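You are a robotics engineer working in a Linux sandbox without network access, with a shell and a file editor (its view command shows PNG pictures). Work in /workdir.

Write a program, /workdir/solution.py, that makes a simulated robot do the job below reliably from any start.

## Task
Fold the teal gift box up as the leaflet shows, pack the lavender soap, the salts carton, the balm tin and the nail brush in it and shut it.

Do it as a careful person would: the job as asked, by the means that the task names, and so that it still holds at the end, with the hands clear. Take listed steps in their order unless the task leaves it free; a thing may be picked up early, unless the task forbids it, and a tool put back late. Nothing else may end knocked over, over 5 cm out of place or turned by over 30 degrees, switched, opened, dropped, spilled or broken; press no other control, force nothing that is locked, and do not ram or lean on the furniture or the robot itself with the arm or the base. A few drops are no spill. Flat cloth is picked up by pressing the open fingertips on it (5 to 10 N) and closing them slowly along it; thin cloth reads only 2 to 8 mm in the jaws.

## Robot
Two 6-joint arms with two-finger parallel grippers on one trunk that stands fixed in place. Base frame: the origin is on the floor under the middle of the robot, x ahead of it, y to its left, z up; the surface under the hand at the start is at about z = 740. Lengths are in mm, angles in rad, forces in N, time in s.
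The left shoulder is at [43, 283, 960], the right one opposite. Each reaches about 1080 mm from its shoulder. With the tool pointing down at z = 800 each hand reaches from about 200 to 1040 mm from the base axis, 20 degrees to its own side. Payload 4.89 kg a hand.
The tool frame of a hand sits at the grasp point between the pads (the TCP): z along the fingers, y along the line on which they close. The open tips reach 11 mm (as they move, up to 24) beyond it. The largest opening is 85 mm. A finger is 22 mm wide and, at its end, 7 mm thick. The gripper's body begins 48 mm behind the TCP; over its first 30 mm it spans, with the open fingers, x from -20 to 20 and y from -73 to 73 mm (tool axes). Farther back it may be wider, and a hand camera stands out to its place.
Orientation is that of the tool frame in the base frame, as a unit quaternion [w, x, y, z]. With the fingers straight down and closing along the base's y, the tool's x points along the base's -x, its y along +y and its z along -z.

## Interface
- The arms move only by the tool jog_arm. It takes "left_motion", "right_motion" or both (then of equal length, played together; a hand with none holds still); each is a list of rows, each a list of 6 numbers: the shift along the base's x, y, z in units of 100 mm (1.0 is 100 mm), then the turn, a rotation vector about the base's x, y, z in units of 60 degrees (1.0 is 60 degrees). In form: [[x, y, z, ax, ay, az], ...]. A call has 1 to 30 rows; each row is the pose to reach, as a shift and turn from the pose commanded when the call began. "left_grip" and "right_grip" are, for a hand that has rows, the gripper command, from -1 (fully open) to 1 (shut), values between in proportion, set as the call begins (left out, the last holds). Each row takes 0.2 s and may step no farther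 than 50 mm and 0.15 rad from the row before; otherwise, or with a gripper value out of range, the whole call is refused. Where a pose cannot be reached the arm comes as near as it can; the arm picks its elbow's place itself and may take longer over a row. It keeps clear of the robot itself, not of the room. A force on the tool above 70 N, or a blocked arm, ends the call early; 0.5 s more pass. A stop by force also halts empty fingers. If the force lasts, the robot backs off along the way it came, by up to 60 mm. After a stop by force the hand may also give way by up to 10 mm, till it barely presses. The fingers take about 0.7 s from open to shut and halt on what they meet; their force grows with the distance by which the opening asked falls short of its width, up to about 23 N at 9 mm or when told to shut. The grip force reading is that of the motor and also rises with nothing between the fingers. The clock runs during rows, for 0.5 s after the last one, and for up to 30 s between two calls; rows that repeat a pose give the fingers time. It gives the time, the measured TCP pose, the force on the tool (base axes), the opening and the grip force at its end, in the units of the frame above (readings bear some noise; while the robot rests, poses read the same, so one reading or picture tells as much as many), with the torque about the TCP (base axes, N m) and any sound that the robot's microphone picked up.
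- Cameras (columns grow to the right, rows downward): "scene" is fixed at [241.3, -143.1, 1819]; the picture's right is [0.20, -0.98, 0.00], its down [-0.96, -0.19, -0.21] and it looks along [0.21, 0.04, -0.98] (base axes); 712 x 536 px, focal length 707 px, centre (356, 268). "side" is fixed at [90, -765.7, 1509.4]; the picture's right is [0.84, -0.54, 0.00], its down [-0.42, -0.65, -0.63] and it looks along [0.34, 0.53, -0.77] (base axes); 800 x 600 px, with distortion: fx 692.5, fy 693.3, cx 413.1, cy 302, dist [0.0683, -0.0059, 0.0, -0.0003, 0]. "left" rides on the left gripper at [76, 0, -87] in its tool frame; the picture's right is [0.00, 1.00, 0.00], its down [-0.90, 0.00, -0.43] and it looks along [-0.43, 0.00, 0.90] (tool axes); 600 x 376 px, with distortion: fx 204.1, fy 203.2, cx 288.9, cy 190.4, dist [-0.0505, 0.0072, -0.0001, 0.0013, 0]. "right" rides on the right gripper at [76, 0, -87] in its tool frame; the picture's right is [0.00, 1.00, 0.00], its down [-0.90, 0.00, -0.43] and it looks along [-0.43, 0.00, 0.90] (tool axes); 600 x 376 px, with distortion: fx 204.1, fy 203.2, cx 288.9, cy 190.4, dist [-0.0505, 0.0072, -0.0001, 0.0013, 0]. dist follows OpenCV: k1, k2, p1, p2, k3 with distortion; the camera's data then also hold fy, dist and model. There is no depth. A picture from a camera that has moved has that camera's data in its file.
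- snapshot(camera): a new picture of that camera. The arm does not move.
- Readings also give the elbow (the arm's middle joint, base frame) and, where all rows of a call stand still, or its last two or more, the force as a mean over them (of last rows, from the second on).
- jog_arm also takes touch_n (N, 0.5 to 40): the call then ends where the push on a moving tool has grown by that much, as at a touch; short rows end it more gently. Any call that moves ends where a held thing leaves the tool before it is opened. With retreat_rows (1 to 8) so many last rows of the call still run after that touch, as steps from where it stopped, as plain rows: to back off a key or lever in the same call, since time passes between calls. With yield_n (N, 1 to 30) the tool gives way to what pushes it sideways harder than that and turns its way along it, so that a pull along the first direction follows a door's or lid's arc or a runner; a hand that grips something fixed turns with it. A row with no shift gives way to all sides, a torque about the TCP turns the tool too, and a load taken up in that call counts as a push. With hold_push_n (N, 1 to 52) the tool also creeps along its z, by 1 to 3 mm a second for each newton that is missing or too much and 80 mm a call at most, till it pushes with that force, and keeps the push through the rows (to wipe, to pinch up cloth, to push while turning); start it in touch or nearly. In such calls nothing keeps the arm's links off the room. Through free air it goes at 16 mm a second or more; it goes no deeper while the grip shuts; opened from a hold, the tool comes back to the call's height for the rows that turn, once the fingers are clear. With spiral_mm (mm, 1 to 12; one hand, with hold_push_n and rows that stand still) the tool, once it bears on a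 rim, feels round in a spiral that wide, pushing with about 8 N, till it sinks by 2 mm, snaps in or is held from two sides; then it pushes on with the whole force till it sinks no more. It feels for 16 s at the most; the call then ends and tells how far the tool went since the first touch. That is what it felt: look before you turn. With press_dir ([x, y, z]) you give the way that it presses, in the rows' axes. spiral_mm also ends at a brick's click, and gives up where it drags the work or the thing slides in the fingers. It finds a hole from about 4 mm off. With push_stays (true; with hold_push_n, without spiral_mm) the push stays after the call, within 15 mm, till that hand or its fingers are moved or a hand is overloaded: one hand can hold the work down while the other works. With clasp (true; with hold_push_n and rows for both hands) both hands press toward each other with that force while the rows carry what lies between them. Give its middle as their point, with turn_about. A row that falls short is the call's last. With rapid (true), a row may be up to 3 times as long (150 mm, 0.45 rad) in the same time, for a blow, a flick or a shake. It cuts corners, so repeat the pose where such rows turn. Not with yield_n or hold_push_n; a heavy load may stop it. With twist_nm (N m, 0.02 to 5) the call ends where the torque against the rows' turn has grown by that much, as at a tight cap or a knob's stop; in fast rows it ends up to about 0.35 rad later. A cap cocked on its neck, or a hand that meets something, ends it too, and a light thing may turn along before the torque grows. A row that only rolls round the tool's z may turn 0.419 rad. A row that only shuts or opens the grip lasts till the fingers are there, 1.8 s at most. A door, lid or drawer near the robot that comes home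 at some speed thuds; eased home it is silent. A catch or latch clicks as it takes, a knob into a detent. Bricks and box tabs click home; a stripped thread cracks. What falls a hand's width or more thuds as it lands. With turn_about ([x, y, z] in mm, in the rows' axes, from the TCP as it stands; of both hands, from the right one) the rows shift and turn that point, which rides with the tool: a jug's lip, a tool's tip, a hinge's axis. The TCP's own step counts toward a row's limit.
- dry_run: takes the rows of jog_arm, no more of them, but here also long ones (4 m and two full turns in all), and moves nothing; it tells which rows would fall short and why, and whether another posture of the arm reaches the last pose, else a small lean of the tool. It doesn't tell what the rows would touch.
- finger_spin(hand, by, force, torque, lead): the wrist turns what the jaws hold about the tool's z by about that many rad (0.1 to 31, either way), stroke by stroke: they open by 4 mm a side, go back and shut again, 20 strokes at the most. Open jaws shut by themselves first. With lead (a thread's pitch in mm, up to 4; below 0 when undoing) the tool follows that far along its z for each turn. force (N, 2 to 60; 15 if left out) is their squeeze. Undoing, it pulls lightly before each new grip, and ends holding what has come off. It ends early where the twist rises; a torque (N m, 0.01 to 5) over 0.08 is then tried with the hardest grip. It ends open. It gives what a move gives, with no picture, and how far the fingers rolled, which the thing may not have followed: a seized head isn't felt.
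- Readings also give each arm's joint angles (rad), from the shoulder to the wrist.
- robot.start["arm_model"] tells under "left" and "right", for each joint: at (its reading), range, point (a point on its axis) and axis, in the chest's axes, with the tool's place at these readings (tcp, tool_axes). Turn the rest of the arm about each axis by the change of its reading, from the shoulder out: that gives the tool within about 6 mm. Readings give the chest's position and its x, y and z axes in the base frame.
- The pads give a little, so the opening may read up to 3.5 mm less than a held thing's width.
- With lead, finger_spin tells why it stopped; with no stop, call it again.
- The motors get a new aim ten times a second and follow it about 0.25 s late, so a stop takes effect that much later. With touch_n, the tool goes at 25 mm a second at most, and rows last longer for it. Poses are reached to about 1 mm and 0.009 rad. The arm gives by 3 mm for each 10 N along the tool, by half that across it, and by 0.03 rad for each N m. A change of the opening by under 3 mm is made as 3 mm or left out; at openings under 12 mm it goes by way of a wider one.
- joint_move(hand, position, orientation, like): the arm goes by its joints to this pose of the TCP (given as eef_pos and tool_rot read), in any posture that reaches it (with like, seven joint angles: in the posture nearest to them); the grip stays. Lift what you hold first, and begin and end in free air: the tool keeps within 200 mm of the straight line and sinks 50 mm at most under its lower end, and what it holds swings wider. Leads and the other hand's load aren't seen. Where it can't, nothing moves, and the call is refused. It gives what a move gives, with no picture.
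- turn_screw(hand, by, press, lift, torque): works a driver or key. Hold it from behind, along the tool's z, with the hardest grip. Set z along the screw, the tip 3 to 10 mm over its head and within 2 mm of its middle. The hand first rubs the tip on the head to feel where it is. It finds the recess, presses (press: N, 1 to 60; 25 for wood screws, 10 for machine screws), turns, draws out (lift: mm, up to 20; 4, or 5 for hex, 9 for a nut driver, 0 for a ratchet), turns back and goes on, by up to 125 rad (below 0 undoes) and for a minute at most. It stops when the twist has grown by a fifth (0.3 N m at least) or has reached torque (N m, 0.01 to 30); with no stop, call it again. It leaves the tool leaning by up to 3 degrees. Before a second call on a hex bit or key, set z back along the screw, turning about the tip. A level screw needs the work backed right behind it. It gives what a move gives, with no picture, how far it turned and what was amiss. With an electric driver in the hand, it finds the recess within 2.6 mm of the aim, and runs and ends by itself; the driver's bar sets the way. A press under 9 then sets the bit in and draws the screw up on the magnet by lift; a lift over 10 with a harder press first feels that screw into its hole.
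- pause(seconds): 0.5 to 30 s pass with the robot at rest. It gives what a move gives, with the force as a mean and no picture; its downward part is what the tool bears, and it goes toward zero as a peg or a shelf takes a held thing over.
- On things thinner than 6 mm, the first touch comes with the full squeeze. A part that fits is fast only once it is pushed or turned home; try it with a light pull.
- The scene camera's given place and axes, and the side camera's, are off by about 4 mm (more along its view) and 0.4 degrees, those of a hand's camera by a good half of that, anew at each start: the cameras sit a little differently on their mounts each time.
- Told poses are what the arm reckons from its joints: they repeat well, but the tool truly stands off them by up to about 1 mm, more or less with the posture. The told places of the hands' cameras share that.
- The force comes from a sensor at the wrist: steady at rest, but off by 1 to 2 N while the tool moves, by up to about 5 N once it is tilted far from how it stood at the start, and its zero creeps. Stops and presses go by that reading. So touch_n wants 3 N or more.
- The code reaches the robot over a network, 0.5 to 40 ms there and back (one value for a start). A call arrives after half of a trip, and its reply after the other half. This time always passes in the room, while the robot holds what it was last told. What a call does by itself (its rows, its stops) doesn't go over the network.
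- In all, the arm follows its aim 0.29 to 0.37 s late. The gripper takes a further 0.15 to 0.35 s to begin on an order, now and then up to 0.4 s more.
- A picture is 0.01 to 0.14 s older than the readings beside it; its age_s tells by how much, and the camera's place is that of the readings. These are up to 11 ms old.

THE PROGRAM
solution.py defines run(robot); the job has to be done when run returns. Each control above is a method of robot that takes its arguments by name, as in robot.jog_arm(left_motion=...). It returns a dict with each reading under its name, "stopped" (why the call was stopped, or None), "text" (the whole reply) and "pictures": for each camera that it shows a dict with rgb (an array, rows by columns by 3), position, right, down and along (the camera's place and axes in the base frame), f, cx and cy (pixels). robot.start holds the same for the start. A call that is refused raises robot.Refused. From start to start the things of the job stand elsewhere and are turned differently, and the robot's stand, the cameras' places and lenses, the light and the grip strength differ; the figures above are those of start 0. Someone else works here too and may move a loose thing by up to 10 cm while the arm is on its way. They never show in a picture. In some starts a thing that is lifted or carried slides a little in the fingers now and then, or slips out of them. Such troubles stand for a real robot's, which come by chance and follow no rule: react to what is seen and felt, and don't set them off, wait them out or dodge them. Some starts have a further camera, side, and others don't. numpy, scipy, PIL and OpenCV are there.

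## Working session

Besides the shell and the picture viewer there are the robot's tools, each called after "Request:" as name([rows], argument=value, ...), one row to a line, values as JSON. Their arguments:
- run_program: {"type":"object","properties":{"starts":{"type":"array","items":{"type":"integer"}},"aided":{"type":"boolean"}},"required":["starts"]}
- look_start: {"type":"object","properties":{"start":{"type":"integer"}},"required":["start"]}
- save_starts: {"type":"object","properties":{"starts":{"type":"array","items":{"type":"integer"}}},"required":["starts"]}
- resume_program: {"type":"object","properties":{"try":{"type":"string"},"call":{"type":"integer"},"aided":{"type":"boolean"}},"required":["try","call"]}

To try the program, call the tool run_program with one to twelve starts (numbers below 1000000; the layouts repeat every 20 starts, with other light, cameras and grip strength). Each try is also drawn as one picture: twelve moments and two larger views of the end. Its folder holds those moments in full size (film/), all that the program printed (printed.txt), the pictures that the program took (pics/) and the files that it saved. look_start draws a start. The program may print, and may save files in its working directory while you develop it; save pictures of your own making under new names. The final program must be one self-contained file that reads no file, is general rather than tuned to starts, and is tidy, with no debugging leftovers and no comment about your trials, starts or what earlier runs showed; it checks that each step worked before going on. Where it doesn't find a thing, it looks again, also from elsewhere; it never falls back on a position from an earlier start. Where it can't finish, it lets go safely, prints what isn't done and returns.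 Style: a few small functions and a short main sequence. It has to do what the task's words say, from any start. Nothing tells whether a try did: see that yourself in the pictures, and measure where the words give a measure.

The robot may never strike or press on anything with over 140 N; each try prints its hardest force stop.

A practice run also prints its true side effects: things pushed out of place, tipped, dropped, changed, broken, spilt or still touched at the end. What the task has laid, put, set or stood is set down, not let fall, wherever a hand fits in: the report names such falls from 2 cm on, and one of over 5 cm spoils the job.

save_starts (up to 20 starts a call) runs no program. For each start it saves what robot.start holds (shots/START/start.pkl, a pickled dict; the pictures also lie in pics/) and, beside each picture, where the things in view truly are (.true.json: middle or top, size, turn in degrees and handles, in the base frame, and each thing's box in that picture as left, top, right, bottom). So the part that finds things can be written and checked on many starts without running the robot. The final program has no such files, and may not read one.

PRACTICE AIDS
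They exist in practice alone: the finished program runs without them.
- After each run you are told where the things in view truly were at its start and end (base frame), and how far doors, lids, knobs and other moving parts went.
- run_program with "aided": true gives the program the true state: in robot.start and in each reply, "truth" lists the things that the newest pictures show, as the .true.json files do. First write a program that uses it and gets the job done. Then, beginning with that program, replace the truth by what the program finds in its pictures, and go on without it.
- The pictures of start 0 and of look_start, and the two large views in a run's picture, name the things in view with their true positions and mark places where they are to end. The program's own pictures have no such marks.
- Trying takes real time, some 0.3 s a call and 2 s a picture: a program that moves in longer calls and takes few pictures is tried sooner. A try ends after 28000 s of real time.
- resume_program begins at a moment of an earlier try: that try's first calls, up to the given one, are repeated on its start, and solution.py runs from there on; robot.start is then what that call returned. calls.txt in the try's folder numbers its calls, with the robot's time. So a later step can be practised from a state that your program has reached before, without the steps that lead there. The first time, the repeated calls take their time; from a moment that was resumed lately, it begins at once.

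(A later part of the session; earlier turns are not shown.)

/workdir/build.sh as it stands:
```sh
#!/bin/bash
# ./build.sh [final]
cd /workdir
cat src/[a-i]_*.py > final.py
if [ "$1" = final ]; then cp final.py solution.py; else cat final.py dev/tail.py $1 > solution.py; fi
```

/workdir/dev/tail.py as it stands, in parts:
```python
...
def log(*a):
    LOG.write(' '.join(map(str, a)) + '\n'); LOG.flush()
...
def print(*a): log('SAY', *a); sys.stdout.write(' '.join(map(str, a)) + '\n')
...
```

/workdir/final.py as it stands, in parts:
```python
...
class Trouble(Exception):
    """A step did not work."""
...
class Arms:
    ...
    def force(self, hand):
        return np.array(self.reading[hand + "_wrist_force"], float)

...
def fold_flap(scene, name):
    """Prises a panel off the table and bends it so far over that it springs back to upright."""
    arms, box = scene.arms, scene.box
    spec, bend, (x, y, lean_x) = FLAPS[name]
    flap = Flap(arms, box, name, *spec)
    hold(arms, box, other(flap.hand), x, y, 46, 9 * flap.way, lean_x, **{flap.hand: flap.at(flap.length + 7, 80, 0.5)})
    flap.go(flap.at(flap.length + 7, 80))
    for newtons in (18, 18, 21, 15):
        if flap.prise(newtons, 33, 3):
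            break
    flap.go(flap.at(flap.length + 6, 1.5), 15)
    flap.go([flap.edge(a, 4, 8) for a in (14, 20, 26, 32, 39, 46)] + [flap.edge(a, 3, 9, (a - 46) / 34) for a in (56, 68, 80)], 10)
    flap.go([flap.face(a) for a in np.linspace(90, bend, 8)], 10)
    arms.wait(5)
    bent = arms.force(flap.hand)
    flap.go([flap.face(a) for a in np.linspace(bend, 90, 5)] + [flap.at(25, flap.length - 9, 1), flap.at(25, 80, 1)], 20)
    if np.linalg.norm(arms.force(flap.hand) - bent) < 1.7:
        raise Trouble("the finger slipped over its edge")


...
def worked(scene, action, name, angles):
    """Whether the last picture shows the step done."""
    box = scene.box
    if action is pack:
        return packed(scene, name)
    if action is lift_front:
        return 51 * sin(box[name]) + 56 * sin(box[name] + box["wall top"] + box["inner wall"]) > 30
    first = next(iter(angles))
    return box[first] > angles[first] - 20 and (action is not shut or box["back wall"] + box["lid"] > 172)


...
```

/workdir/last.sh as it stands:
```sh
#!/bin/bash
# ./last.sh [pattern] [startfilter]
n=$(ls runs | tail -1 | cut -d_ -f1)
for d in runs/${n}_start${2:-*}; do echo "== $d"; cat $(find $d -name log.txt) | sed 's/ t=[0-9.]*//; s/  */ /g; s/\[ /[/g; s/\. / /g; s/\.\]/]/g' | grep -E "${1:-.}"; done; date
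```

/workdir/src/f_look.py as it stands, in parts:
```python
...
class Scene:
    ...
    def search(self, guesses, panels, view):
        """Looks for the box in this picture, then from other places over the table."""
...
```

```bash
cd /workdir; rm -rf /tmp/src_024; cp -r src /tmp/src_024; ./last.sh 'SAY|WATCH|limit at|FIND balm|INBOX balm|lay_flat' | cut -c1-210
```

```text
== runs/024_start1
 !#223 ['stopped in row 4 (right hand): the force on the tool passed its limit at 70 N (the readings are from after the stop); the commande']
INBOX balm tin None err None ('true', array([-53 , 353.8]), 9.0, 0)
FIND balm tin [-52.8 354.8 90 ] err [0.2 1 -31 ] ('true', array([-53 , 353.8]), 9.0, 0)
INBOX balm tin None err None ('true', array([81.1, 194.3]), 9.0, 180)
SAY The balm tin is not done yet: forced.
INBOX balm tin None err None ('true', array([81.1, 194.3]), 9.0, 180)
FIND balm tin [80.4 195.2 90 ] err [-0.8 1 -24 ] ('true', array([81.1, 194.3]), 9.0, 180)
SAY The balm tin is not done yet: stopped in row 10 (left hand): the held thing left the tool; the commanded pose is now the measured one.
INBOX balm tin None err None ('true', array([63.7, 170.1]), 9.0, 180)
FIND balm tin [63.4 170.6 90 ] err [-0.3 0.5 -10 ] ('true', array([63.7, 170.1]), 9.0, 180)
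INBOX balm tin [31.1 -45.2 90 ] err [0 0.8 80 ] ('true', array([31.1, -46.1]), 12.0, 180)
SAY The box is folded, packed and shut.
WATCH | bw=87.5 lid=91.9 flap=87.7 | bw=87.5 lid=91.9 flap=87.7
== runs/024_start10
INBOX balm tin None err None ('true', array([88.6, 239.2]), 9.0, 0)
FIND balm tin [88.9 240.2 90 ] err [0.2 1 42 ] ('true', array([88.6, 239.2]), 9.0, 0)
INBOX balm tin [32.5 -44.8 90 ] err [1.5 1.4 -47 ] ('true', array([31 , -46.2]), 13.0, 0)
SAY The box is folded, packed and shut.
WATCH | bw=87.5 lid=92.6 flap=87.1 | bw=87.5 lid=92.6 flap=87.1
== runs/024_start12
INBOX balm tin None err None ('true', array([-100.4, 319.3]), 9.0, 0)
FIND balm tin [-99.9 319.8 90 ] err [0.5 0.5 40 ] ('true', array([-100.4, 319.3]), 9.0, 0)
INBOX balm tin None err None ('true', array([1.4, 209.5]), 20.0, 87)
SAY The balm tin is not done yet: forced.
INBOX balm tin None err None ('true', array([1.4, 209.5]), 20.0, 87)
FIND balm tin None err None ('true', array([1.4, 209.5]), 20.0, 87)
FIND balm tin [4 212.8 3.8] err [2.6 3.2 7.8] ('true', array([1.4, 209.5]), 20.0, 87)
 [lay_flat:770] #327 l:7,181,61 F0,0,0 box(1,-2,-0)
 [lay_flat:771] #328 l:4,216,29 F0,0,0 box(1,-2,-0)
INBOX balm tin None err None ('true', array([9.9, 245 ]), 10.0, 0)
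SAY The balm tin is not done yet: it stood on its rim.
INBOX balm tin None err None ('true', array([9.9, 245 ]), 10.0, 0)
FIND balm tin [11.4 246 90 ] err [1.5 1 -8 ] ('true', array([9.9, 245 ]), 10.0, 0)
INBOX balm tin [33.5 -41.1 90 ] err [2.2 1.8 82 ] ('true', array([31.3, -42.9]), 13.0, 0)
SAY The box is folded, packed and shut.
WATCH | bw=87.5 lid=91.9 flap=87.7 | bw=87.5 lid=91.9 flap=87.7
== runs/024_start14
INBOX balm tin None err None ('true', array([-102.2, 271.1]), 9.0, 0)
FIND balm tin [-101.6 271.1 0 ] err [0.6 0 52 ] ('true', array([-102.2, 271.1]), 9.0, 0)
INBOX balm tin None err None ('true', array([7.3, 211.3]), 21.0, 86)
SAY The balm tin is not done yet: forced.
INBOX balm tin None err None ('true', array([7.3, 211.3]), 21.0, 86)
FIND balm tin None err None ('true', array([7.3, 211.3]), 21.0, 86)
FIND balm tin [10.4 211.9 0 ] err [3.1 0.5 1 ] ('true', array([7.3, 211.3]), 21.0, 86)
 [lay_flat:770] #318 l:11,180,60 F0,0,0
 [lay_flat:771] #319 l:9,215,28 F0,0,0
INBOX balm tin None err None ('true', array([9.1, 238.3]), 10.0, 0)
SAY The balm tin is not done yet: it stood on its rim.
INBOX balm tin None err None ('true', array([9.1, 238.3]), 10.0, 0)
FIND balm tin [9.5 237.7 90 ] err [0.4 -0.6 80 ] ('true', array([9.1, 238.3]), 10.0, 0)
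INBOX balm tin [31.4 -45.4 90 ] err [1 -1 -9] ('true', array([30.4, -44.4]), 13.0, 0)
SAY The box is folded, packed and shut.
WATCH | bw=87.6 lid=92.8 flap=86.9 | bw=87.6 lid=92.8 flap=86.9
== runs/024_start2
INBOX balm tin None err None ('true', array([-88.5, 348.3]), 9.0, 0)
FIND balm tin [-87 347.3 90 ] err [1.4 -1 -44 ] ('true', array([-88.5, 348.3]), 9.0, 0)
INBOX balm tin [32.5 -44.6 135 ] err [2.6 0.6 -85 ] ('true', array([29.9, -45.3]), 13.0, 0)
SAY The lid is not done yet: forced.
SAY The box is folded, packed and shut.
WATCH | bw=87.5 lid=92.1 flap=87.6 | bw=87.5 lid=92.1 flap=87.6
== runs/024_start4
SAY The salts carton is not done yet: the fingers shut to 34 mm.
INBOX balm tin None err None ('true', array([71.7, 255.3]), 9.0, 0)
FIND balm tin [71.8 254.8 90 ] err [0.1 -0.5 -30 ] ('true', array([71.7, 255.3]), 9.0, 0)
INBOX balm tin [32.2 -44.5 90 ] err [0.5 0.2 61 ] ('true', array([31.7, -44.7]), 13.0, 0)
SAY The lid is not done yet: forced.
SAY The box is folded, packed and shut.
WATCH | bw=87.6 lid=93.4 flap=86.4 | bw=87.6 lid=93.4 flap=86.4
== runs/024_start55
INBOX balm tin None err None ('true', array([-71.9, 376.6]), 9.0, 0)
FIND balm tin [-70.4 377.1 90 ] err [1.5 0.5 51 ] ('true', array([-71.9, 376.6]), 9.0, 0)
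INBOX balm tin [32.4 -42.1 90 ] err [2.4 0.2 -36 ] ('true', array([30 , -42.3]), 13.0, 0)
SAY The lid is not done yet: forced.
SAY The box is folded, packed and shut.
WATCH | bw=87.5 lid=92.5 flap=87.2 | bw=87.5 lid=92.5 flap=87.2
== runs/024_start61
INBOX balm tin None err None ('true', array([-50.1, 355.2]), 9.0, 0)
FIND balm tin [-48.7 354.2 90 ] err [1.4 -1 -31 ] ('true', array([-50.1, 355.2]), 9.0, 0)
INBOX balm tin [32.6 -45.1 90 ] err [1.8 -0.3 58 ] ('true', array([30.8, -44.8]), 13.0, 0)
SAY The lid is not done yet: forced.
SAY The box is folded, packed and shut.
WATCH | bw=87.6 lid=93.2 flap=86.5 | bw=87.6 lid=93.2 flap=86.5
== runs/024_start7
SAY The lid flap is not done yet: the finger slipped over its edge.
INBOX balm tin None err None ('true', array([-93.7, 276 ]), 9.0, 0)
FIND balm tin [-93.3 277 90 ] err [0.4 1 20 ] ('true', array([-93.7, 276 ]), 9.0, 0)
INBOX balm tin None err None ('true', array([-19.5, 210.9]), 21.0, 86)
SAY The balm tin is not done yet: forced.
INBOX balm tin None err None ('true', array([-19.5, 210.9]), 21.0, 86)
FIND balm tin None err None ('true', array([-19.5, 210.9]), 21.0, 86)
FIND balm tin [-17.2 212.6 0 ] err [2.3 1.7 0 ] ('true', array([-19.5, 210.9]), 21.0, 86)
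 [lay_flat:770] #373 l:-16,181,60 F1,1,0
 [lay_flat:771] #374 l:-17,216,28 F0,1,0
INBOX balm tin None err None ('true', array([-19.4, 236 ]), 10.0, 0)
SAY The balm tin is not done yet: it stood on its rim.
INBOX balm tin None err None ('true', array([-19.4, 236 ]), 10.0, 0)
FIND balm tin [-18.5 237.5 45 ] err [0.9 1.5 13 ] ('true', array([-19.4, 236 ]), 10.0, 0)
INBOX balm tin [33.9 -41.8 90 ] err [2.4 2 -32 ] ('true', array([31.5, -43.8]), 13.0, 0)
SAY The box is folded, packed and shut.
WATCH | bw=87.5 lid=91.8 flap=87.9 | bw=87.5 lid=91.8 flap=87.9
== runs/024_start9
 !#151 ['stopped in row 1 (right hand): the force on the tool passed its limit at 70 N (the readings are from after the stop); the commande']
INBOX balm tin None err None ('true', array([136.2, 437.3]), 9.0, 0)
FIND balm tin [136.9 436.8 90 ] err [0.7 -0.5 -17 ] ('true', array([136.2, 437.3]), 9.0, 0)
INBOX balm tin [32.8 -45.3 90 ] err [2.4 -1.4 73 ] ('true', array([30.4, -43.9]), 13.0, 0)
SAY The box is folded, packed and shut.
WATCH | bw=87.6 lid=94.0 flap=85.7 | bw=87.6 lid=94.0 flap=85.7
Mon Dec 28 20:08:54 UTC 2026
```

View /workdir/runs/024_start12/film.png

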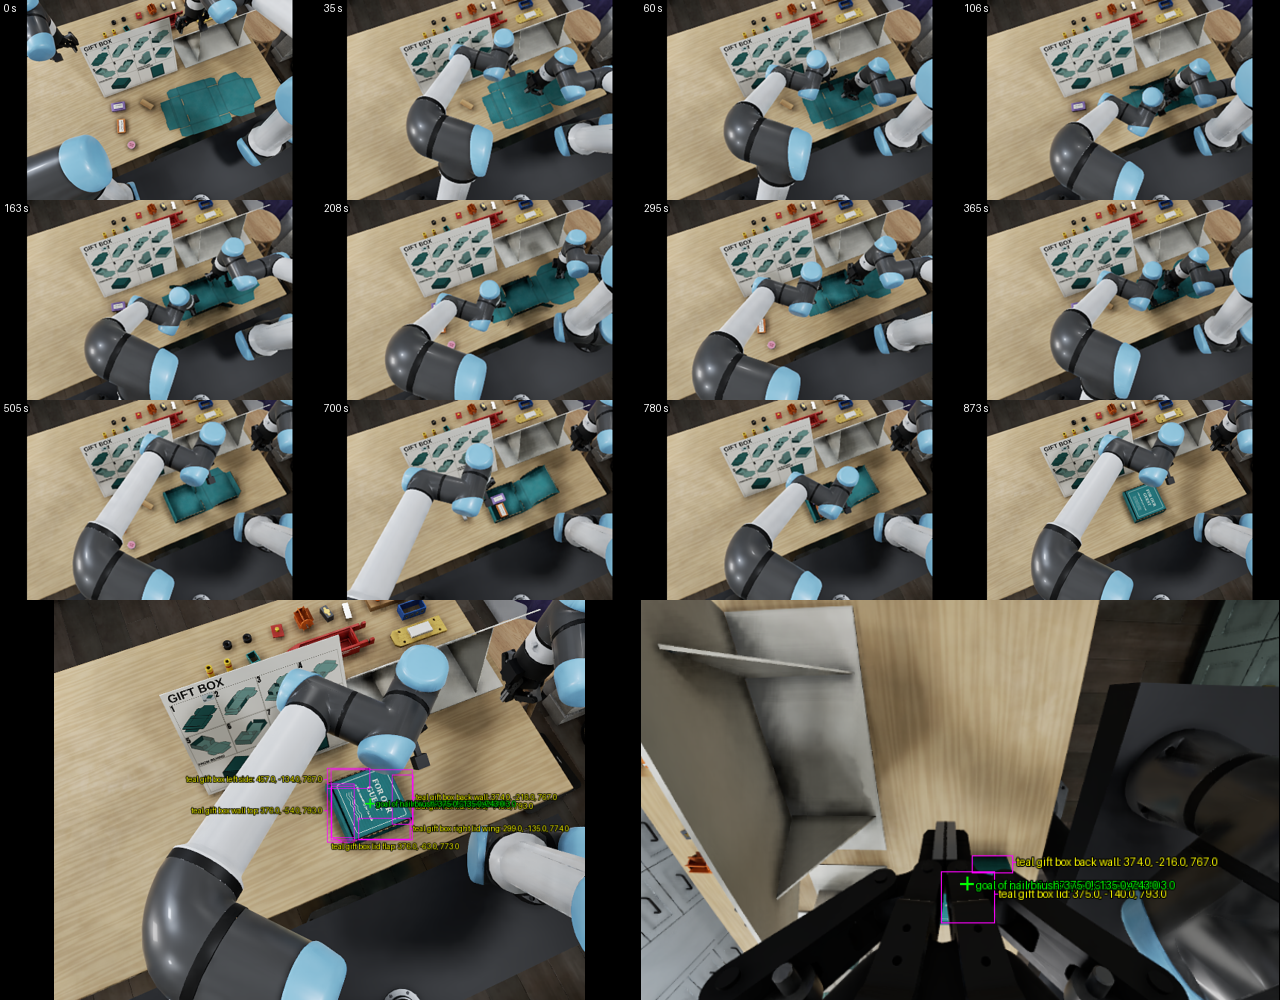

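```bash
cd /workdir && ./last.sh . 1 | grep -B7 -A4 'limit at' | cut -c1-170; ./last.sh . 9 | grep -B6 -A4 'limit at' | cut -c1-170; ./last.sh . 7 | grep -B32 -A26 'SAY The lid flap' | cut -c1-150; ./last.sh . 4 | grep -B14 -A14 'SAY The salts' | cut -c1-170
```

```text
 [press:524] #216 l:-0,-190,81 F0,-1,1 r:10,-346,80 F0,0,0
 [press:525] #217 l:-1,-189,11 F0,-1,1
 [press:527] #218 l:0,-190,6 F-6,6,31
 [press:532] #219 l:0,-190,6 F-3,10,41
 [press:532] #220 l:0,-190,6 F-1,9,44
 [fold_flap:633] #221 l:F-1,9,44 r:10,-346,80 F0,0,0
 [prise:597] #222 l:F-2,9,45 r:10,-346,8 F0,0,0
 !#223 ['stopped in row 4 (right hand): the force on the tool passed its limit at 70 N (the readings are from after the stop); the commande']
 [prise:599] #224 l:0,-190,6 F-2,10,47 r:F0,0,0
 [prise:599] #225 l:F-2,11,48 r:10,-339,-0 F-1,-25,5
 [prise:599] #225 l:F-2,11,48 r:10,-339,-0 F-1,-25,5
 [prise:605] #226 l:F-2,10,47 r:10,-339,-1 F0,-16,5
 [lock_front:701] #145 l:-1,73,56 F1,2,4 w56 r:F0,-1,26 box(0,2,-0) fw=90 top=76 iw=12
 [lock_front:703] #146 l:-0,65,56 F0,2,2 w56 r:F-1,-1,26 box(0,2,-0) iw=10
 [lock_front:703] #147 l:-0,65,42 F-1,2,4 w57 r:F-1,-1,26 box(0,2,-0) top=94
 [lock_front:703] #148 l:-0,69,30 F-2,0,6 w57 r:F-1,-1,26 box(0,2,-0) top=98 iw=25
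 [lock_front:703] #149 l:-1,77,18 F-1,0,4 w56 r:F0,-1,26 box(0,2,-0) iw=42
 [lock_front:704] #150 l:-1,78,13 F-2,-1,3 w43 r:F-1,-1,26 box(0,2,-0) iw=54
 !#151 ['stopped in row 1 (right hand): the force on the tool passed its limit at 70 N (the readings are from after the stop); the commande']
 [lock_front:706] #152 l:F0,4,3 r:-0,-38,5 F-7,-2,31 box(0,-3,-0) top=71 iw=109
 [lock_front:706] #153 l:-0,76,13 F-3,-2,8 w9 r:F-6,-2,31 box(0,-3,-0)
 [lock_front:706] #153 l:-0,76,13 F-3,-2,8 w9 r:F-6,-2,31 box(0,-3,-0)
 [lock_front:712] #155 l:-0,78,74 F0,0,0 w24 r:F-6,-2,32 box(0,-3,-0) top=76 iw=103
 [prise:608] #173 l:-128,-195,18 F-19,3,4 r:F9,1,45 Nwg=27
 [prise:610] #174 l:-138,-195,12 F1,1,0 r:F8,2,45 Nwg=8
 [fold_flap:637] #175 l:-136,-195,2 F1,1,0 r:F8,2,46
 [fold_flap:638] #176 l:-98,-195,30 F-2,0,0 r:F8,1,45 Nwg=80
 [fold_flap:639] #177 l:-59,-195,15 F-1,3,3 r:F8,1,46 Nwg=157
 [fold_flap:642] #179 l:-113,-195,81 F1,0,-1 r:F8,1,45 Nwg=92
LOOK #182 share 0.96 far 45 at 178,-97,-0 err -0.8,0.4,-0.1 Nwg=96/92?
STEP lid flap #182
 [slide:557] #183 l:1,20,80 F1,1,0 r:20,-230,82 F1,0,0
 [slide:558] #184 l:0,20,14 F1,1,1 r:21,-230,14 F0,0,0
 [slide:559] #185 l:0,20,2 F0,2,7 r:20,-230,3 F-2,0,8 lid=0
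 [slide:560] #186 l:-16,-19,2 F2,5,7 r:5,-268,3 F2,3,7 box(-11,-34,-1)
LOOK #189 share 0.96 far 45 at 167,-130,-1 err 0.3,1.0,0.4
 [press:524] #190 l:-0,-190,82 F2,1,1 r:10,-346,80 F0,0,0
 [press:525] #191 l:0,-190,12 F1,1,0
 [press:527] #192 l:0,-190,5 F-3,6,25
 [press:532] #193 l:0,-190,4 F-1,11,34
 [press:532] #194 l:0,-190,4 F-2,12,40
 [press:532] #195 l:0,-190,5 F0,11,43
 [fold_flap:633] #196 l:F0,11,42 r:10,-345,81 F0,0,0
 [prise:597] #197 l:F1,11,42 r:10,-346,9 F0,0,0
 [prise:599] #198 l:F3,11,43 r:10,-341,-0 F-4,-28,5
 [prise:605] #199 l:F2,11,43 r:10,-341,-0 F-4,-17,5
 [prise:608] #200 l:F2,11,43 r:10,-335,21 F-3,-16,4 flap=30
 [prise:610] #201 l:F0,11,44 r:10,-345,12 F1,1,0 flap=10
 [fold_flap:637] #202 l:F0,10,43 r:9,-344,2 F1,0,0
 [fold_flap:638] #203 l:F0,11,43 r:10,-305,30 F-1,-3,-2 flap=79
 [fold_flap:639] #204 l:F0,10,43 r:10,-271,24 F-1,-1,3 flap=138
 [fold_flap:642] #206 l:F0,11,43 r:10,-322,80 F0,-1,1 flap=80
 [let_go:425] #207 l:F0,10,43 r:10,-321,110 F0,0,0
 [let_go:425] #208 l:-4,-190,110 F2,0,-1 box(-2,-1,-0)
LOOK #211 share 0.97 far 45 at 165,-130,-1 err 0.4,1.1,0.2 flap=78/80
SAY The lid flap is not done yet: the finger slipped over its edge.
 [press:524] #212 l:-0,-191,82 F1,0,0 r:10,-346,80 F0,0,1
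 [press:525] #213 l:0,-190,12 F2,1,0
 [press:527] #214 l:0,-190,5 F-3,6,26
 [press:532] #215 l:0,-190,4 F0,11,35
 [press:532] #216 l:0,-190,4 F-1,12,41
 [press:532] #217 l:0,-190,5 F1,10,44
 [fold_flap:633] #218 l:F1,10,43 r:9,-345,80 F0,0,0
 [prise:597] #219 l:F1,10,44 r:10,-346,8 F0,0,0
 [prise:599] #220 l:F1,10,43 r:11,-333,-0 F-1,-4,6
 [prise:605] #221 l:F1,10,44 r:11,-328,-0 F-1,-4,6
 [prise:605] #222 l:F1,10,44 r:11,-322,-0 F0,-4,7
 [prise:605] #223 l:F1,10,43 r:11,-318,-0 F0,-4,7
 [prise:605] #224 l:F1,10,44 r:11,-318,-0 F0,-4,7
 [prise:608] #225 l:F1,10,44 r:10,-315,9 F0,0,0
 [prise:610] #226 l:F1,10,44 r:10,-346,12 F0,0,0
 [prise:597] #227 l:F1,10,44 r:10,-346,8 F-1,0,0
 [prise:599] #228 l:F1,10,44 r:11,-333,-0 F-1,-4,6
 [prise:605] #229 l:F1,9,43 r:11,-327,-0 F-1,-4,7
 [prise:605] #230 l:F1,10,44 r:11,-322,-0 F0,-3,7
 [prise:605] #231 l:F1,10,44 r:11,-318,-0 F0,-4,6
 [prise:605] #232 l:F1,10,43 r:11,-318,-0 F0,-4,7
 [prise:608] #233 l:F1,10,44 r:10,-314,9 F0,-1,0
 [prise:610] #234 l:F1,10,44 r:10,-346,12 F1,1,1
 [prise:597] #235 l:F1,10,44 r:10,-346,8 F0,0,0
 [prise:599] #236 l:F1,9,43 r:11,-332,-0 F-1,-4,6
 [prise:605] #237 l:F1,10,43 r:11,-325,-0 F-1,-4,6
 [pack:816] #253 l:30,17,11 F0,1,0 w44
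 [pack:818] #254 l:30,17,109 F0,1,-1 w50
LOOK #257 share 0.95 far 45 at 164,-128,-1 err -1.0,0.0,0.2
INBOX lavender soap [30.8 16.4 88.2] err [1 0 -0.8] ('true', array([29.8, 16.4]), 13.0, 0)
STEP salts carton #257
INBOX salts carton None err None ('true', array([-39.2, 238.5]), 10.0, 0)
FIND salts carton [-38.4 237 75.5] err [0.8 -1.5 -0.5] ('true', array([-39.2, 238.5]), 10.0, 0)
 [pack:804] #262 l:-39,237,46 F-1,1,0 w60
 [pack:805] #263 l:-39,237,7 F-1,1,0 w60
 [pack:807] #264 l:-39,237,7 F-1,0,0 w34
 [let_go:425] #265 l:-38,237,111 F-1,0,-1 w34
 [let_go:425] #266 r:5,-320,265 F0,-1,0
LOOK #269 share 0.95 far 45 at 165,-128,-1 err -0.7,-0.2,0.1
INBOX salts carton None err None ('true', array([-120 , 241.4]), 10.0, 0)
SAY The salts carton is not done yet: the fingers shut to 34 mm.
INBOX salts carton None err None ('true', array([-120 , 241.4]), 10.0, 0)
FIND salts carton [-120.2 240.3 75.7] err [-0.2 -1.1 -0.3] ('true', array([-120 , 241.4]), 10.0, 0)
 [pack:804] #274 l:-120,241,45 F0,1,1 w60
 [pack:805] #275 l:-121,240,7 F0,1,0 w60
 [pack:807] #276 l:-120,240,8 F-1,1,0 w40
 [pack:811] #277 l:-34,22,79 F0,1,0 w40
 [pack:815] #278 l:-34,22,49 F0,2,-1 w40
 [pack:816] #279 l:-34,22,11 F0,1,0 w40
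 [pack:818] #280 l:-34,22,110 F-1,1,0 w46
LOOK #283 share 0.94 far 45 at 165,-128,-1 err -0.7,-0.1,0.1
INBOX salts carton [-35.2 22.3 178.9] err [-0.5 0.7 -0.1] ('true', array([-34.7, 21.6]), 13.0, 0)
STEP balm tin #283
INBOX balm tin None err None ('true', array([71.7, 255.3]), 9.0, 0)
FIND balm tin [71.8 254.8 90 ] err [0.1 -0.5 -30 ] ('true', array([71.7, 255.3]), 9.0, 0)
```

```bash
cd /workdir && ./last.sh . 7 | grep -A62 'SAY The lid flap' | tail -22 | cut -c1-150; cat dev/s3.py; python3 dev/s3.py 024 | tail -70
```

```text
 [fold_flap:638] #252 l:F2,9,43 r:10,-305,30 F0,0,0
 [fold_flap:639] #253 l:F1,9,43 r:10,-271,22 F0,-1,2 flap=140
 [fold_flap:642] #255 l:F1,9,43 r:10,-322,80 F-1,0,0 flap=83
LOOK #258 share 0.96 far 45 at 164,-130,-1 err 0.7,0.7,0.1 flap=82/83
STEP far wing #258
 [press:524] #259 l:-0,-166,82 F3,1,0 r:138,-225,79 F0,0,0
 [press:525] #260 l:-0,-165,12 F2,2,1
 [press:527] #261 l:0,-165,5 F-4,7,26
 [press:532] #262 l:0,-165,5 F-8,7,36
 [press:532] #263 l:0,-165,5 F-8,1,40
 [press:532] #264 l:0,-165,5 F-8,1,44
 [fold_flap:633] #265 l:F-8,1,44 r:138,-225,81 F0,0,0
 [prise:597] #266 l:F-9,1,44 r:137,-225,8 F0,1,0
 [prise:599] #267 l:F-9,1,44 r:131,-225,0 F19,-1,2
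 [prise:608] #268 l:F-9,1,44 r:126,-225,20 F18,0,4 Fwg=28
 [prise:610] #269 l:F-8,1,44 r:138,-225,12 F0,0,1 Fwg=9
 [fold_flap:637] #270 l:F-8,2,45 r:136,-225,2 F0,1,0
 [fold_flap:638] #271 l:F-8,2,44 r:98,-225,31 F3,2,1 Fwg=79
 [fold_flap:639] #272 l:F-9,1,44 r:58,-226,15 F0,0,4 Fwg=158
 [fold_flap:642] #274 l:F-8,1,44 r:113,-225,81 F0,0,0 Fwg=93
LOOK #277 share 0.95 far 45 at 165,-128,-1 err 0.1,0.5,0.1 Fwg=93/93?
STEP back wall #277
import re,glob,sys,numpy as np
for r in sorted(sum((glob.glob(f'/workdir/runs/{n}_start*') for n in sys.argv[1:]),[])):
    src=open(r+'/solution.py').read().split('\n')
    def line(pat): return [i+1 for i,l in enumerate(src) if pat in l][0]
    A=line('np.linspace(90, bend, 8)'); B=line('np.linspace(bend, 90, 5)')
    L=open(r+'/log.txt').read().split('STEP ')[1:]
    o=r.split('/')[-1].ljust(12)
    for s in L:
        name=s.split(' #')[0]
        if name not in('far side','near side','near wing','lid flap','far wing'): continue
        h='r' if name in('lid flap','far wing') else 'l'
        t=''
        for l in s.split('\n'):
            m=re.search(h+r':[-\d,]+ F([-\d]+),([-\d]+),([-\d]+)',l)
            if f':{A}]' in l: f=np.array(m.groups(),float)
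            if f':{B}]' in l: t+='%.1f '%np.linalg.norm(f-np.array(m.groups(),float))
        o+=t.ljust(14)
    print(o)
024_start1  21.1          25.4          5.1           2.2           4.2           
024_start10 19.9          24.5          4.1           3.6           5.1           
024_start12 20.3          26.1          4.5           3.0           5.0           
024_start14 21.2          27.1          4.2           3.6           4.2           
024_start2  19.0          23.0          3.6           3.7           4.2           
024_start4  20.3          24.7          5.1           4.1           4.6           
024_start55 20.8          24.5          5.0           3.0           2.4           
024_start61 21.9          24.7          3.6           3.2           4.1           
024_start7  20.5          24.7          5.4           2.2 2.4       4.0           
024_start9  21.2          24.7          4.4           2.2           5.2           
```

```bash
cd /workdir && for d in runs/02[1-4]_start*; do grep -H -E "^LOOK.*(Fs|Ns|Nwg|Fwg|flap)=" $d/log.txt | head -0; done; python3 - <<'E'
import re,glob,numpy as np
from collections import defaultdict
D=defaultdict(list)
for r in sorted(glob.glob('/workdir/runs/02[2-4]_start*')):
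    try: L=open(r+'/log.txt').read().split('STEP ')[1:]
    except: continue
    for s in L:
        name=s.split(' #')[0]
        k={'far side':'Fs','near side':'Ns','near wing':'Nwg','lid flap':'flap','far wing':'Fwg'}.get(name)
        if not k: continue
        for l in s.split('\n'):
            m=re.search(r'^LOOK.* '+k+r'=(-?\d+)/(-?\d+)',l)
            if m: D[k].append((int(m.group(1)),int(m.group(2)),r.split('/')[-1]))
for k,v in D.items():
    print(k,len(v),sorted((a,b) for a,b,_ in v))
    print('   odd',[x for x in v if abs(x[0]-x[1])>6])
E
head -c 1500 runs/024_start7/calls.txt; ls runs/024_start7
```

```text
Fs 34 [(89, 87), (89, 87), (89, 87), (89, 87), (89, 88), (89, 88), (89, 88), (89, 88), (89, 88), (89, 88), (89, 89), (89, 89), (89, 89), (89, 89), (90, 88), (90, 88), (90, 88), (90, 88), (90, 89), (90, 89), (90, 89), (90, 89), (90, 89), (90, 89), (90, 89), (90, 89), (90, 89), (90, 89), (90, 90), (90, 90), (91, 89), (91, 90), (91, 90), (92, 90)]
   odd []
Ns 39 [(-2, 0), (47, 7), (47, 7), (49, 4), (50, 2), (89, 89), (90, 89), (90, 89), (90, 90), (91, 90), (91, 90), (91, 90), (91, 90), (91, 90), (91, 90), (91, 90), (91, 90), (91, 90), (91, 90), (91, 90), (91, 91), (91, 91), (91, 91), (91, 91), (91, 91), (92, 90), (92, 90), (92, 90), (92, 91), (92, 91), (92, 91), (92, 91), (92, 91), (92, 91), (92, 91), (92, 91), (92, 91), (92, 91), (92, 91)]
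   odd [(47, 7, '022_start13'), (47, 7, '022_start13'), (50, 2, '022_start14'), (49, 4, '022_start14')]
Nwg 34 [(93, 91), (93, 92), (94, 92), (94, 93), (94, 93), (94, 93), (95, 92), (95, 92), (95, 92), (95, 92), (95, 92), (95, 93), (95, 93), (95, 93), (95, 93), (95, 93), (95, 93), (95, 93), (95, 93), (95, 93), (95, 93), (96, 92), (96, 93), (96, 93), (96, 93), (96, 93), (96, 94), (96, 94), (96, 94), (96, 94), (96, 94), (96, 94), (96, 94), (97, 94)]
   odd []
flap 35 [(69, 72), (70, 74), (71, 73), (72, 74), (73, 78), (74, 76), (74, 77), (74, 77), (75, 77), (76, 77), (76, 78), (76, 79), (76, 80), (77, 78), (77, 79), (77, 79), (77, 79), (77, 81), (78, 79), (78, 79), (78, 79), (78, 80), (78, 80), (78, 80), (78, 80), (78, 80), (78, 81), (79, 79), (79, 80), (79, 81), (80, 80), (80, 80), (80, 81), (81, 82), (82, 83)]
   odd []
Fwg 34 [(93, 92), (93, 92), (93, 92), (93, 93), (93, 93), (93, 94), (93, 94), (94, 92), (94, 92), (94, 92), (94, 92), (94, 92), (94, 92), (94, 92), (94, 92), (94, 93), (94, 93), (94, 93), (94, 93), (94, 93), (94, 93), (94, 93), (94, 94), (95, 92), (95, 93), (95, 93), (95, 94), (95, 94), (95, 94), (95, 94), (95, 94), (95, 95), (96, 93), (98, 94)]
   odd []
1 1.3 s jog_arm
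2 4.5 s jog_arm
3 6.0 s jog_arm
4 6.0 s snapshot
5 8.4 s jog_arm
6 9.8 s jog_arm
7 9.8 s snapshot
8 11.3 s jog_arm
9 17.1 s jog_arm
10 17.1 s snapshot
11 21.7 s jog_arm
12 22.7 s jog_arm
13 23.9 s jog_arm
14 27.1 s jog_arm
15 30.2 s jog_arm
16 32.0 s jog_arm
17 32.0 s snapshot
18 35.3 s jog_arm
19 36.4 s jog_arm
20 38.2 s jog_arm
21 40.1 s jog_arm
22 41.1 s jog_arm
23 43.0 s jog_arm
24 44.0 s jog_arm
25 47.0 s jog_arm
26 48.5 s jog_arm
27 49.3 s jog_arm
28 51.9 s jog_arm
29 54.2 s jog_arm
30 59.7 s pause
31 62.1 s jog_arm
32 65.7 s jog_arm
33 68.0 s jog_arm
34 68.0 s snapshot
35 75.5 s jog_arm
36 76.5 s jog_arm
37 78.3 s jog_arm
38 79.2 s jog_arm
39 80.0 s jog_arm
40 81.0 s jog_arm
41 82.1 s jog_arm
42 83.9 s jog_arm
43 85.0 s jog_arm
44 88.0 s jog_arm
45 89.4 s jog_arm
46 90.2 s jog_arm
47 93.0 s jog_arm
48 95.2 s jog_arm
49 100.7 s pause
50 104.0 s jog_arm
51 107.7 s jog_arm
52 110.0 s jog_arm
53 110.0 s snapshot
54 115.2 s jog_arm
55 116.2 s jog_arm
56 117.6 s jog_arm
57 118.5 s jog_arm
58 119.3 s jog_arm
59 120.5 s jog_arm
60 122.6 s jog_arm
61 127.4 s jog_arm
62 132.9 s pause
63 135.3 s jog_arm
64 137.9 s jog_arm
65 142.3 s jog_arm
66 145.8 s jog_arm
67 145.8 s snapshot
68 150.8 s jog_arm
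69 151.9 s jog_arm
70 153.3 s jog_arm
71 154.2 s jog_arm
72 155.4 s jog_arm
73 158.3 s jog_arm
74 163.1 s jog_arm
75 168.6 s pause
76 171.1 s jog_arm
77 173.3 s jog_arm
78 177.2 s jog_arm
79 178.7 s jog_arm
80 178.7 s snapshot
81 182.4 s jog_arm
82 183.4 s jog_arm
83 184calls.txt
data.pkl
film
film.png
log.txt
pics
printed.txt
solution.py
```

```bash
cd /workdir && python3 - <<'E'
import re,glob,numpy as np
from collections import defaultdict
D=defaultdict(list)
for r in sorted(glob.glob('/workdir/runs/02[2-4]_start*')):
    try: L=open(r+'/log.txt').read().split('STEP ')[1:]
    except: continue
    for s in L:
        name=s.split(' #')[0]
        k={'far back ear':'Fbe','far front ear':'Ffe','near front ear':'Nfe','near back ear':'Nbe','inner wall':'fw','back wall':'bw','lid':'bw'}.get(name)
        if not k: continue
        for l in s.split('\n'):
            m=re.search(r'^LOOK.* '+k+r'=(-?\d+)/(-?\d+)',l)
            if m: D[name].append((int(m.group(1)),int(m.group(2)),r.split('/')[-1]))
for k,v in D.items():
    print(k,len(v),' '.join(f'{a}/{b}' for a,b in sorted((a,b) for a,b,_ in v)))
E
```

```text
far back ear 35 -3/-26 90/89 90/89 90/89 90/89 90/89 90/90 90/90 90/90 90/90 90/90 90/90 90/90 90/90 90/90 90/90 90/90 90/90 90/90 90/90 90/90 90/90 90/90 90/90 90/90 90/90 90/90 90/90 90/90 90/90 91/90 91/90 92/90 95/90 96/90
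far front ear 34 89/90 90/89 90/89 90/90 90/90 90/90 90/90 90/90 90/90 90/90 90/90 90/90 90/90 90/90 90/90 90/90 90/90 90/90 90/90 90/90 90/90 91/90 91/90 91/90 92/89 92/90 95/90 95/90 95/90 95/90 95/90 100/89 100/90 100/90
near front ear 34 89/90 89/90 89/90 89/90 89/90 90/90 90/90 90/90 90/90 90/90 90/90 90/90 90/90 90/90 90/90 90/90 90/90 90/90 90/90 90/90 90/90 90/90 90/90 91/90 91/90 91/90 91/90 91/90 92/89 92/90 93/90 94/90 96/90 99/90
near back ear 34 90/89 90/89 90/90 90/90 90/90 90/90 90/90 90/90 90/90 90/90 90/90 90/90 90/90 90/90 90/90 90/90 90/90 90/90 90/90 90/90 90/90 90/90 90/90 90/90 90/90 90/90 90/90 90/90 90/90 90/90 90/90 90/90 91/90 92/90
inner wall 34 87/90 87/90 87/90 87/90 87/90 88/90 88/90 88/90 88/90 88/90 88/90 88/90 88/90 88/90 88/90 88/90 88/90 88/90 88/90 88/90 88/90 89/90 89/90 89/90 89/90 89/90 89/90 89/90 89/90 89/90 89/90 89/90 89/90 90/90
back wall 34 34/34 35/35 35/36 36/36 36/36 36/36 36/37 37/36 37/36 37/36 37/36 37/37 37/37 37/37 37/37 37/37 37/37 37/37 37/37 37/37 37/37 37/37 37/37 37/38 38/37 38/37 38/38 38/38 38/38 38/38 38/38 38/38 38/38 38/38
lid 72 26/43 26/46 27/45 28/42 28/43 29/45 31/42 31/43 32/46 36/42 37/42 37/42 37/42 37/42 38/42 38/42 38/42 39/42 40/42 45/42 45/42 47/42 49/46 50/46 51/42 52/42 52/42 52/46 53/42 53/42 53/42 53/42 53/42 53/46 53/46 54/42 56/42 56/42 56/46 57/42 57/42 58/42 58/42 59/42 59/42 61/42 62/42 64/42 85/88 86/88 86/88 87/88 87/88 87/88 87/88 87/88 87/88 87/88 87/88 87/88 87/88 87/88 88/88 88/88 88/88 88/88 88/88 88/88 88/88 89/49 89/88 89/88
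```

```bash
cd /workdir && grep -H -A3 -E "^LOOK.* bw=89/49" runs/02[2-4]_start*/log.txt | cut -c1-220; grep -h -E "^LOOK.* bw=.* lid=" runs/024_start*/log.txt | cut -c1-200
```

```text
runs/023_start61/log.txt:LOOK #343 t=795.3 share 0.71 far 200 at 103,-490,-13 err -4.3,-64.2,-102.8 bw=89/49 lid=96/28 flap=77/113
runs/023_start61/log.txt-SAY The lid is not done yet: forced.
runs/023_start61/log.txt-   !#344 ['left hand out of reach, approached as far as the arm can: row 13 (row 13: the arm would meet the other arm; short by 18.0 mm and 0', 'right hand out of reach, approached as far as the 
runs/023_start61/log.txt-  [press:512] #344 l:-34,158,156 F0,0,0 r:36,-212,240 F0,0,0 w62 box(3,54,93) lid=31 flap=80
LOOK #383 t=844.6 share 0.99 far 45 at 163,-133,-1 err -1.4,-0.7,-0.2 bw=88/88 lid=89/92 flap=78/88
LOOK #333 t=763.1 share 0.98 far 45 at 165,-132,-1 err 0.1,-1.9,-0.2 bw=89/88 lid=97/93 flap=78/87
LOOK #379 t=839.3 share 0.98 far 45 at 163,-133,-1 err -0.2,0.5,0.2 bw=87/88 lid=89/92 flap=78/88
LOOK #374 t=811.2 share 0.98 far 45 at 166,-128,-1 err -0.7,-1.4,-0.5 bw=88/88 lid=95/93 flap=78/87
LOOK #322 t=733.6 share 0.72 far 45 at 161,-127,-1 err -0.4,-0.0,-0.0 top=97/82 bw=32/46 lid=49/35
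LOOK #340 t=784.8 share 0.99 far 45 at 162,-127,-1 err 0.1,-0.3,0.3 top=97/82 bw=86/88 lid=91/92 flap=79/88
LOOK #326 t=729.4 share 0.70 far 45 at 164,-128,-1 err -0.9,-0.4,0.0 bw=27/45 lid=52/33
LOOK #344 t=778.8 share 0.99 far 45 at 165,-129,-1 err -1.1,-0.1,-0.0 bw=87/88 lid=90/93 flap=79/86
LOOK #336 t=762.5 share 0.70 far 45 at 166,-133,-0 err -0.1,0.6,-0.5 bw=26/46 lid=52/33
LOOK #354 t=810.5 share 0.97 far 45 at 167,-134,0 err 0.6,0.4,0.0 bw=85/88 lid=135/92 flap=76/87
LOOK #336 t=767.1 share 0.69 far 45 at 163,-132,-1 err -0.4,-1.9,-0.2 bw=29/45 lid=49/33
LOOK #354 t=816.1 share 0.99 far 45 at 164,-132,-1 err 0.4,-2.1,0.1 bw=88/88 lid=89/93 flap=77/86
LOOK #429 t=905.3 share 0.98 far 45 at 165,-129,-1 err 0.2,0.1,0.1 bw=87/88 lid=91/92 flap=82/88
LOOK #335 t=771.9 share 0.99 far 45 at 165,-127,-0 err -0.7,-3.1,-0.4 bw=89/88 lid=89/94 flap=79/86
```

```bash
cd /workdir && ./last.sh 'raise_back' 9 | cut -c1-170; ./last.sh 'raise_back.*bw=[78]' | grep -o 'bw=[0-9]*' | tr '\n' ' '; ./last.sh . 9 | sed -n '/STEP lid #/,$p' | cut -c1-170
```

```text
== runs/024_start9
 [raise_back:732] #243 l:F0,1,24 r:76,-221,21 F-1,-1,1 w50 box(-1,2,0)
 [raise_back:733] #244 l:F-1,1,24 r:75,-221,21 F-3,-2,0 w3 box(-1,2,0) Fwg=94
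 [raise_back:735] #245 l:F-1,1,24 r:76,-62,143 F1,-2,5 w4 box(0,2,0) lid=4
 [raise_back:737] #247 l:F-1,2,24 r:76,-134,134 F1,-2,3 w4 box(0,2,0) lid=2
 [raise_back:738] #248 l:F-1,2,24 r:75,-95,155 F0,0,-1 w20 box(-1,2,0) bw=36 Fwg=92
 [raise_back:739] #249 l:F-1,2,24 r:75,-95,240 F-1,1,-1 w20 box(-1,2,0)
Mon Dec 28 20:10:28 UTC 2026
STEP lid #318
 [press:524] #319 l:-43,80,133 F-1,2,0 r:26,-260,240 F0,-2,0 w62 box(0,3,0)
 [press:525] #320 l:-43,80,62 F-1,2,1 box(0,3,0)
 [press:527] #321 l:-43,80,58 F-3,3,16 box(0,3,0)
 [shut:855] #322 l:F-3,3,16 r:23,-211,117 F0,-1,0 w84 box(0,3,0)
 [shut:857] #323 l:F-3,3,16 r:23,-54,200 F0,-2,0 w62 box(0,3,0) lid=6
 [shut:858] #324 l:F-3,3,16 r:23,21,110 F-1,0,2 w62 box(0,3,0) lid=54 flap=114
 [tuck:848] #325 l:F-3,3,16 r:23,24,104 F-1,0,2 w62 box(0,3,0) lid=58
 [tuck:850] #326 l:F-3,3,16 r:23,33,78 F0,0,2 w62 box(0,3,0) lid=72
 [tuck:851] #327 l:F-3,3,16 r:23,33,68 F0,0,2 w63 box(0,3,0) lid=79
 [shut:861] #328 l:F-3,4,16 r:23,66,90 F0,-2,1 w62 box(0,3,0) flap=97
 [shut:862] #329 l:F-2,3,16 r:23,69,60 F0,-1,1 w62 box(0,3,0) lid=94 flap=86
 [shut:864] #331 l:F-3,3,16 r:23,69,73 F0,-1,0 w62 box(0,3,0)
 [shut:866] #332 l:F-3,3,16 r:23,69,265 F-1,-1,0 w62 box(1,3,0)
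LOOK #335 share 0.99 far 45 at 165,-127,-0 err -0.7,-3.1,-0.4 bw=89/88 lid=89/94 flap=79/86
SAY The box is folded, packed and shut.
WATCH | bw=87.6 lid=94.0 flap=85.7 | bw=87.6 lid=94.0 flap=85.7
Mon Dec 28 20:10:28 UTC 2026
```

```bash
cd /workdir && python3 - <<'E'
p='src/g_fold.py'; s=open(p).read()
s=s.replace('''    bent = arms.force(flap.hand)
''','')
s=s.replace('''    if np.linalg.norm(arms.force(flap.hand) - bent) < 1.7:
        raise Trouble("the finger slipped over its edge")
''','')
open(p,'w').write(s)
p='src/i_main.py'; s=open(p).read()
s=s.replace("angles[first] - 20","angles[first] - 14")
open(p,'w').write(s)
E
./build.sh; awk 'length>120{print FILENAME": "FNR": "length": "$0}' final.py; python3 -m pyflakes final.py 2>&1 | head
```

```text
final.py: 51: 130:         "inner wall": ("wall top", (0, 139.4), (0, 1), whole((79, 139.4), (76, 189), (60, 189), (58, 192), (32, 192), (30, 189))),
final.py: 58: 123:     wing = [(77, -138), (87, -141.7), (96, -147.7), (105, -157.7), (113, -170), (119.5, -183), (119.5, -262), (77, -278.5)]
final.py: 120: 123:         wood = (abs(hue - 35) < 22) & (palest < saturation) & (saturation < 0.6) & (value > 0.5 * np.percentile(value, 95))
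final.py: 127: 121:     return cv2.morphologyEx(mask.astype("u1"), cv2.MORPH_CLOSE, cv2.getStructuringElement(cv2.MORPH_ELLIPSE, (gap, gap)))
final.py: 347: 126:         at, rot = np.array(self.reading[hand + "_eef_pos"]), Rotation.from_quat(np.roll(self.reading[hand + "_tool_rot"], -1))
final.py: 399: 138:             return touched or self.go(step, touch, jolts - 1, **{hand: poses[min(done, len(poses) - 1):] for hand, poses in rows.items()})
final.py: 468: 128:         self.arms.go(left=[self.arms.raised("left", LOOKOUT), [x, y + 60, TABLE + LOOKOUT, self.arms.pose["left"][3], 0, 0, 0]],
final.py: 469: 125:                      right=[self.arms.raised("right", OVER_LID), [max(box.x, 420), y - 270, TABLE + OVER_LID, 270, 0, 0, 0]])
final.py: 480: 125:         box = max((scan(view, guess, order * 2) for guess in guesses for order in (moves + bends, bends + moves)), key=merit)
final.py: 614: 122: FLAPS = {  # hand, its place on the crease, the panel's length, camera's side, lean; bend; the holding finger's x, y, lean
final.py: 618: 123:     "lid flap": (("right", (10, -285.5), 42.5, 270, (5, -15)), 147, (0, -190, 0)),  # left a little short, it locks the lid
final.py: 638: 131:     flap.go([flap.edge(a, 4, 8) for a in (14, 20, 26, 32, 39, 46)] + [flap.edge(a, 3, 9, (a - 46) / 34) for a in (56, 68, 80)], 10)
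final.py: 641: 121:     flap.go([flap.face(a) for a in np.linspace(bend, 90, 5)] + [flap.at(25, flap.length - 9, 1), flap.at(25, 80, 1)], 20)
final.py: 659: 133:         return box.pose(sx * (81.5 - 40 * sin(angle)), sy * (78.3 + 40 * cos(angle)), z, 180 - sx * sy * (90 - angle), 0, 0, opening)
final.py: 698: 127:     flap.go([flap.at(1.5 * cos(a) - 44 * sin(a), 52.8 + 44 * cos(a) + 1.5 * sin(a), opening=56) for a in range(10, 91, 10)], 6)
final.py: 725: 142:         return box.pose(75, -81.5 - 140 * cos(angle) + up * sin(angle), 1.5 + 140 * sin(angle) + up * cos(angle), 90, -5, angle - 48, opening)
final.py: 851: 125:     press(arms, box, "left", box.pose(-43, 80, 58.5, 180, -24, 28), 16, right=box.pose(25, -260, 240, 180, 15, -20, opening))
python3.13: No module named pyflakes
```

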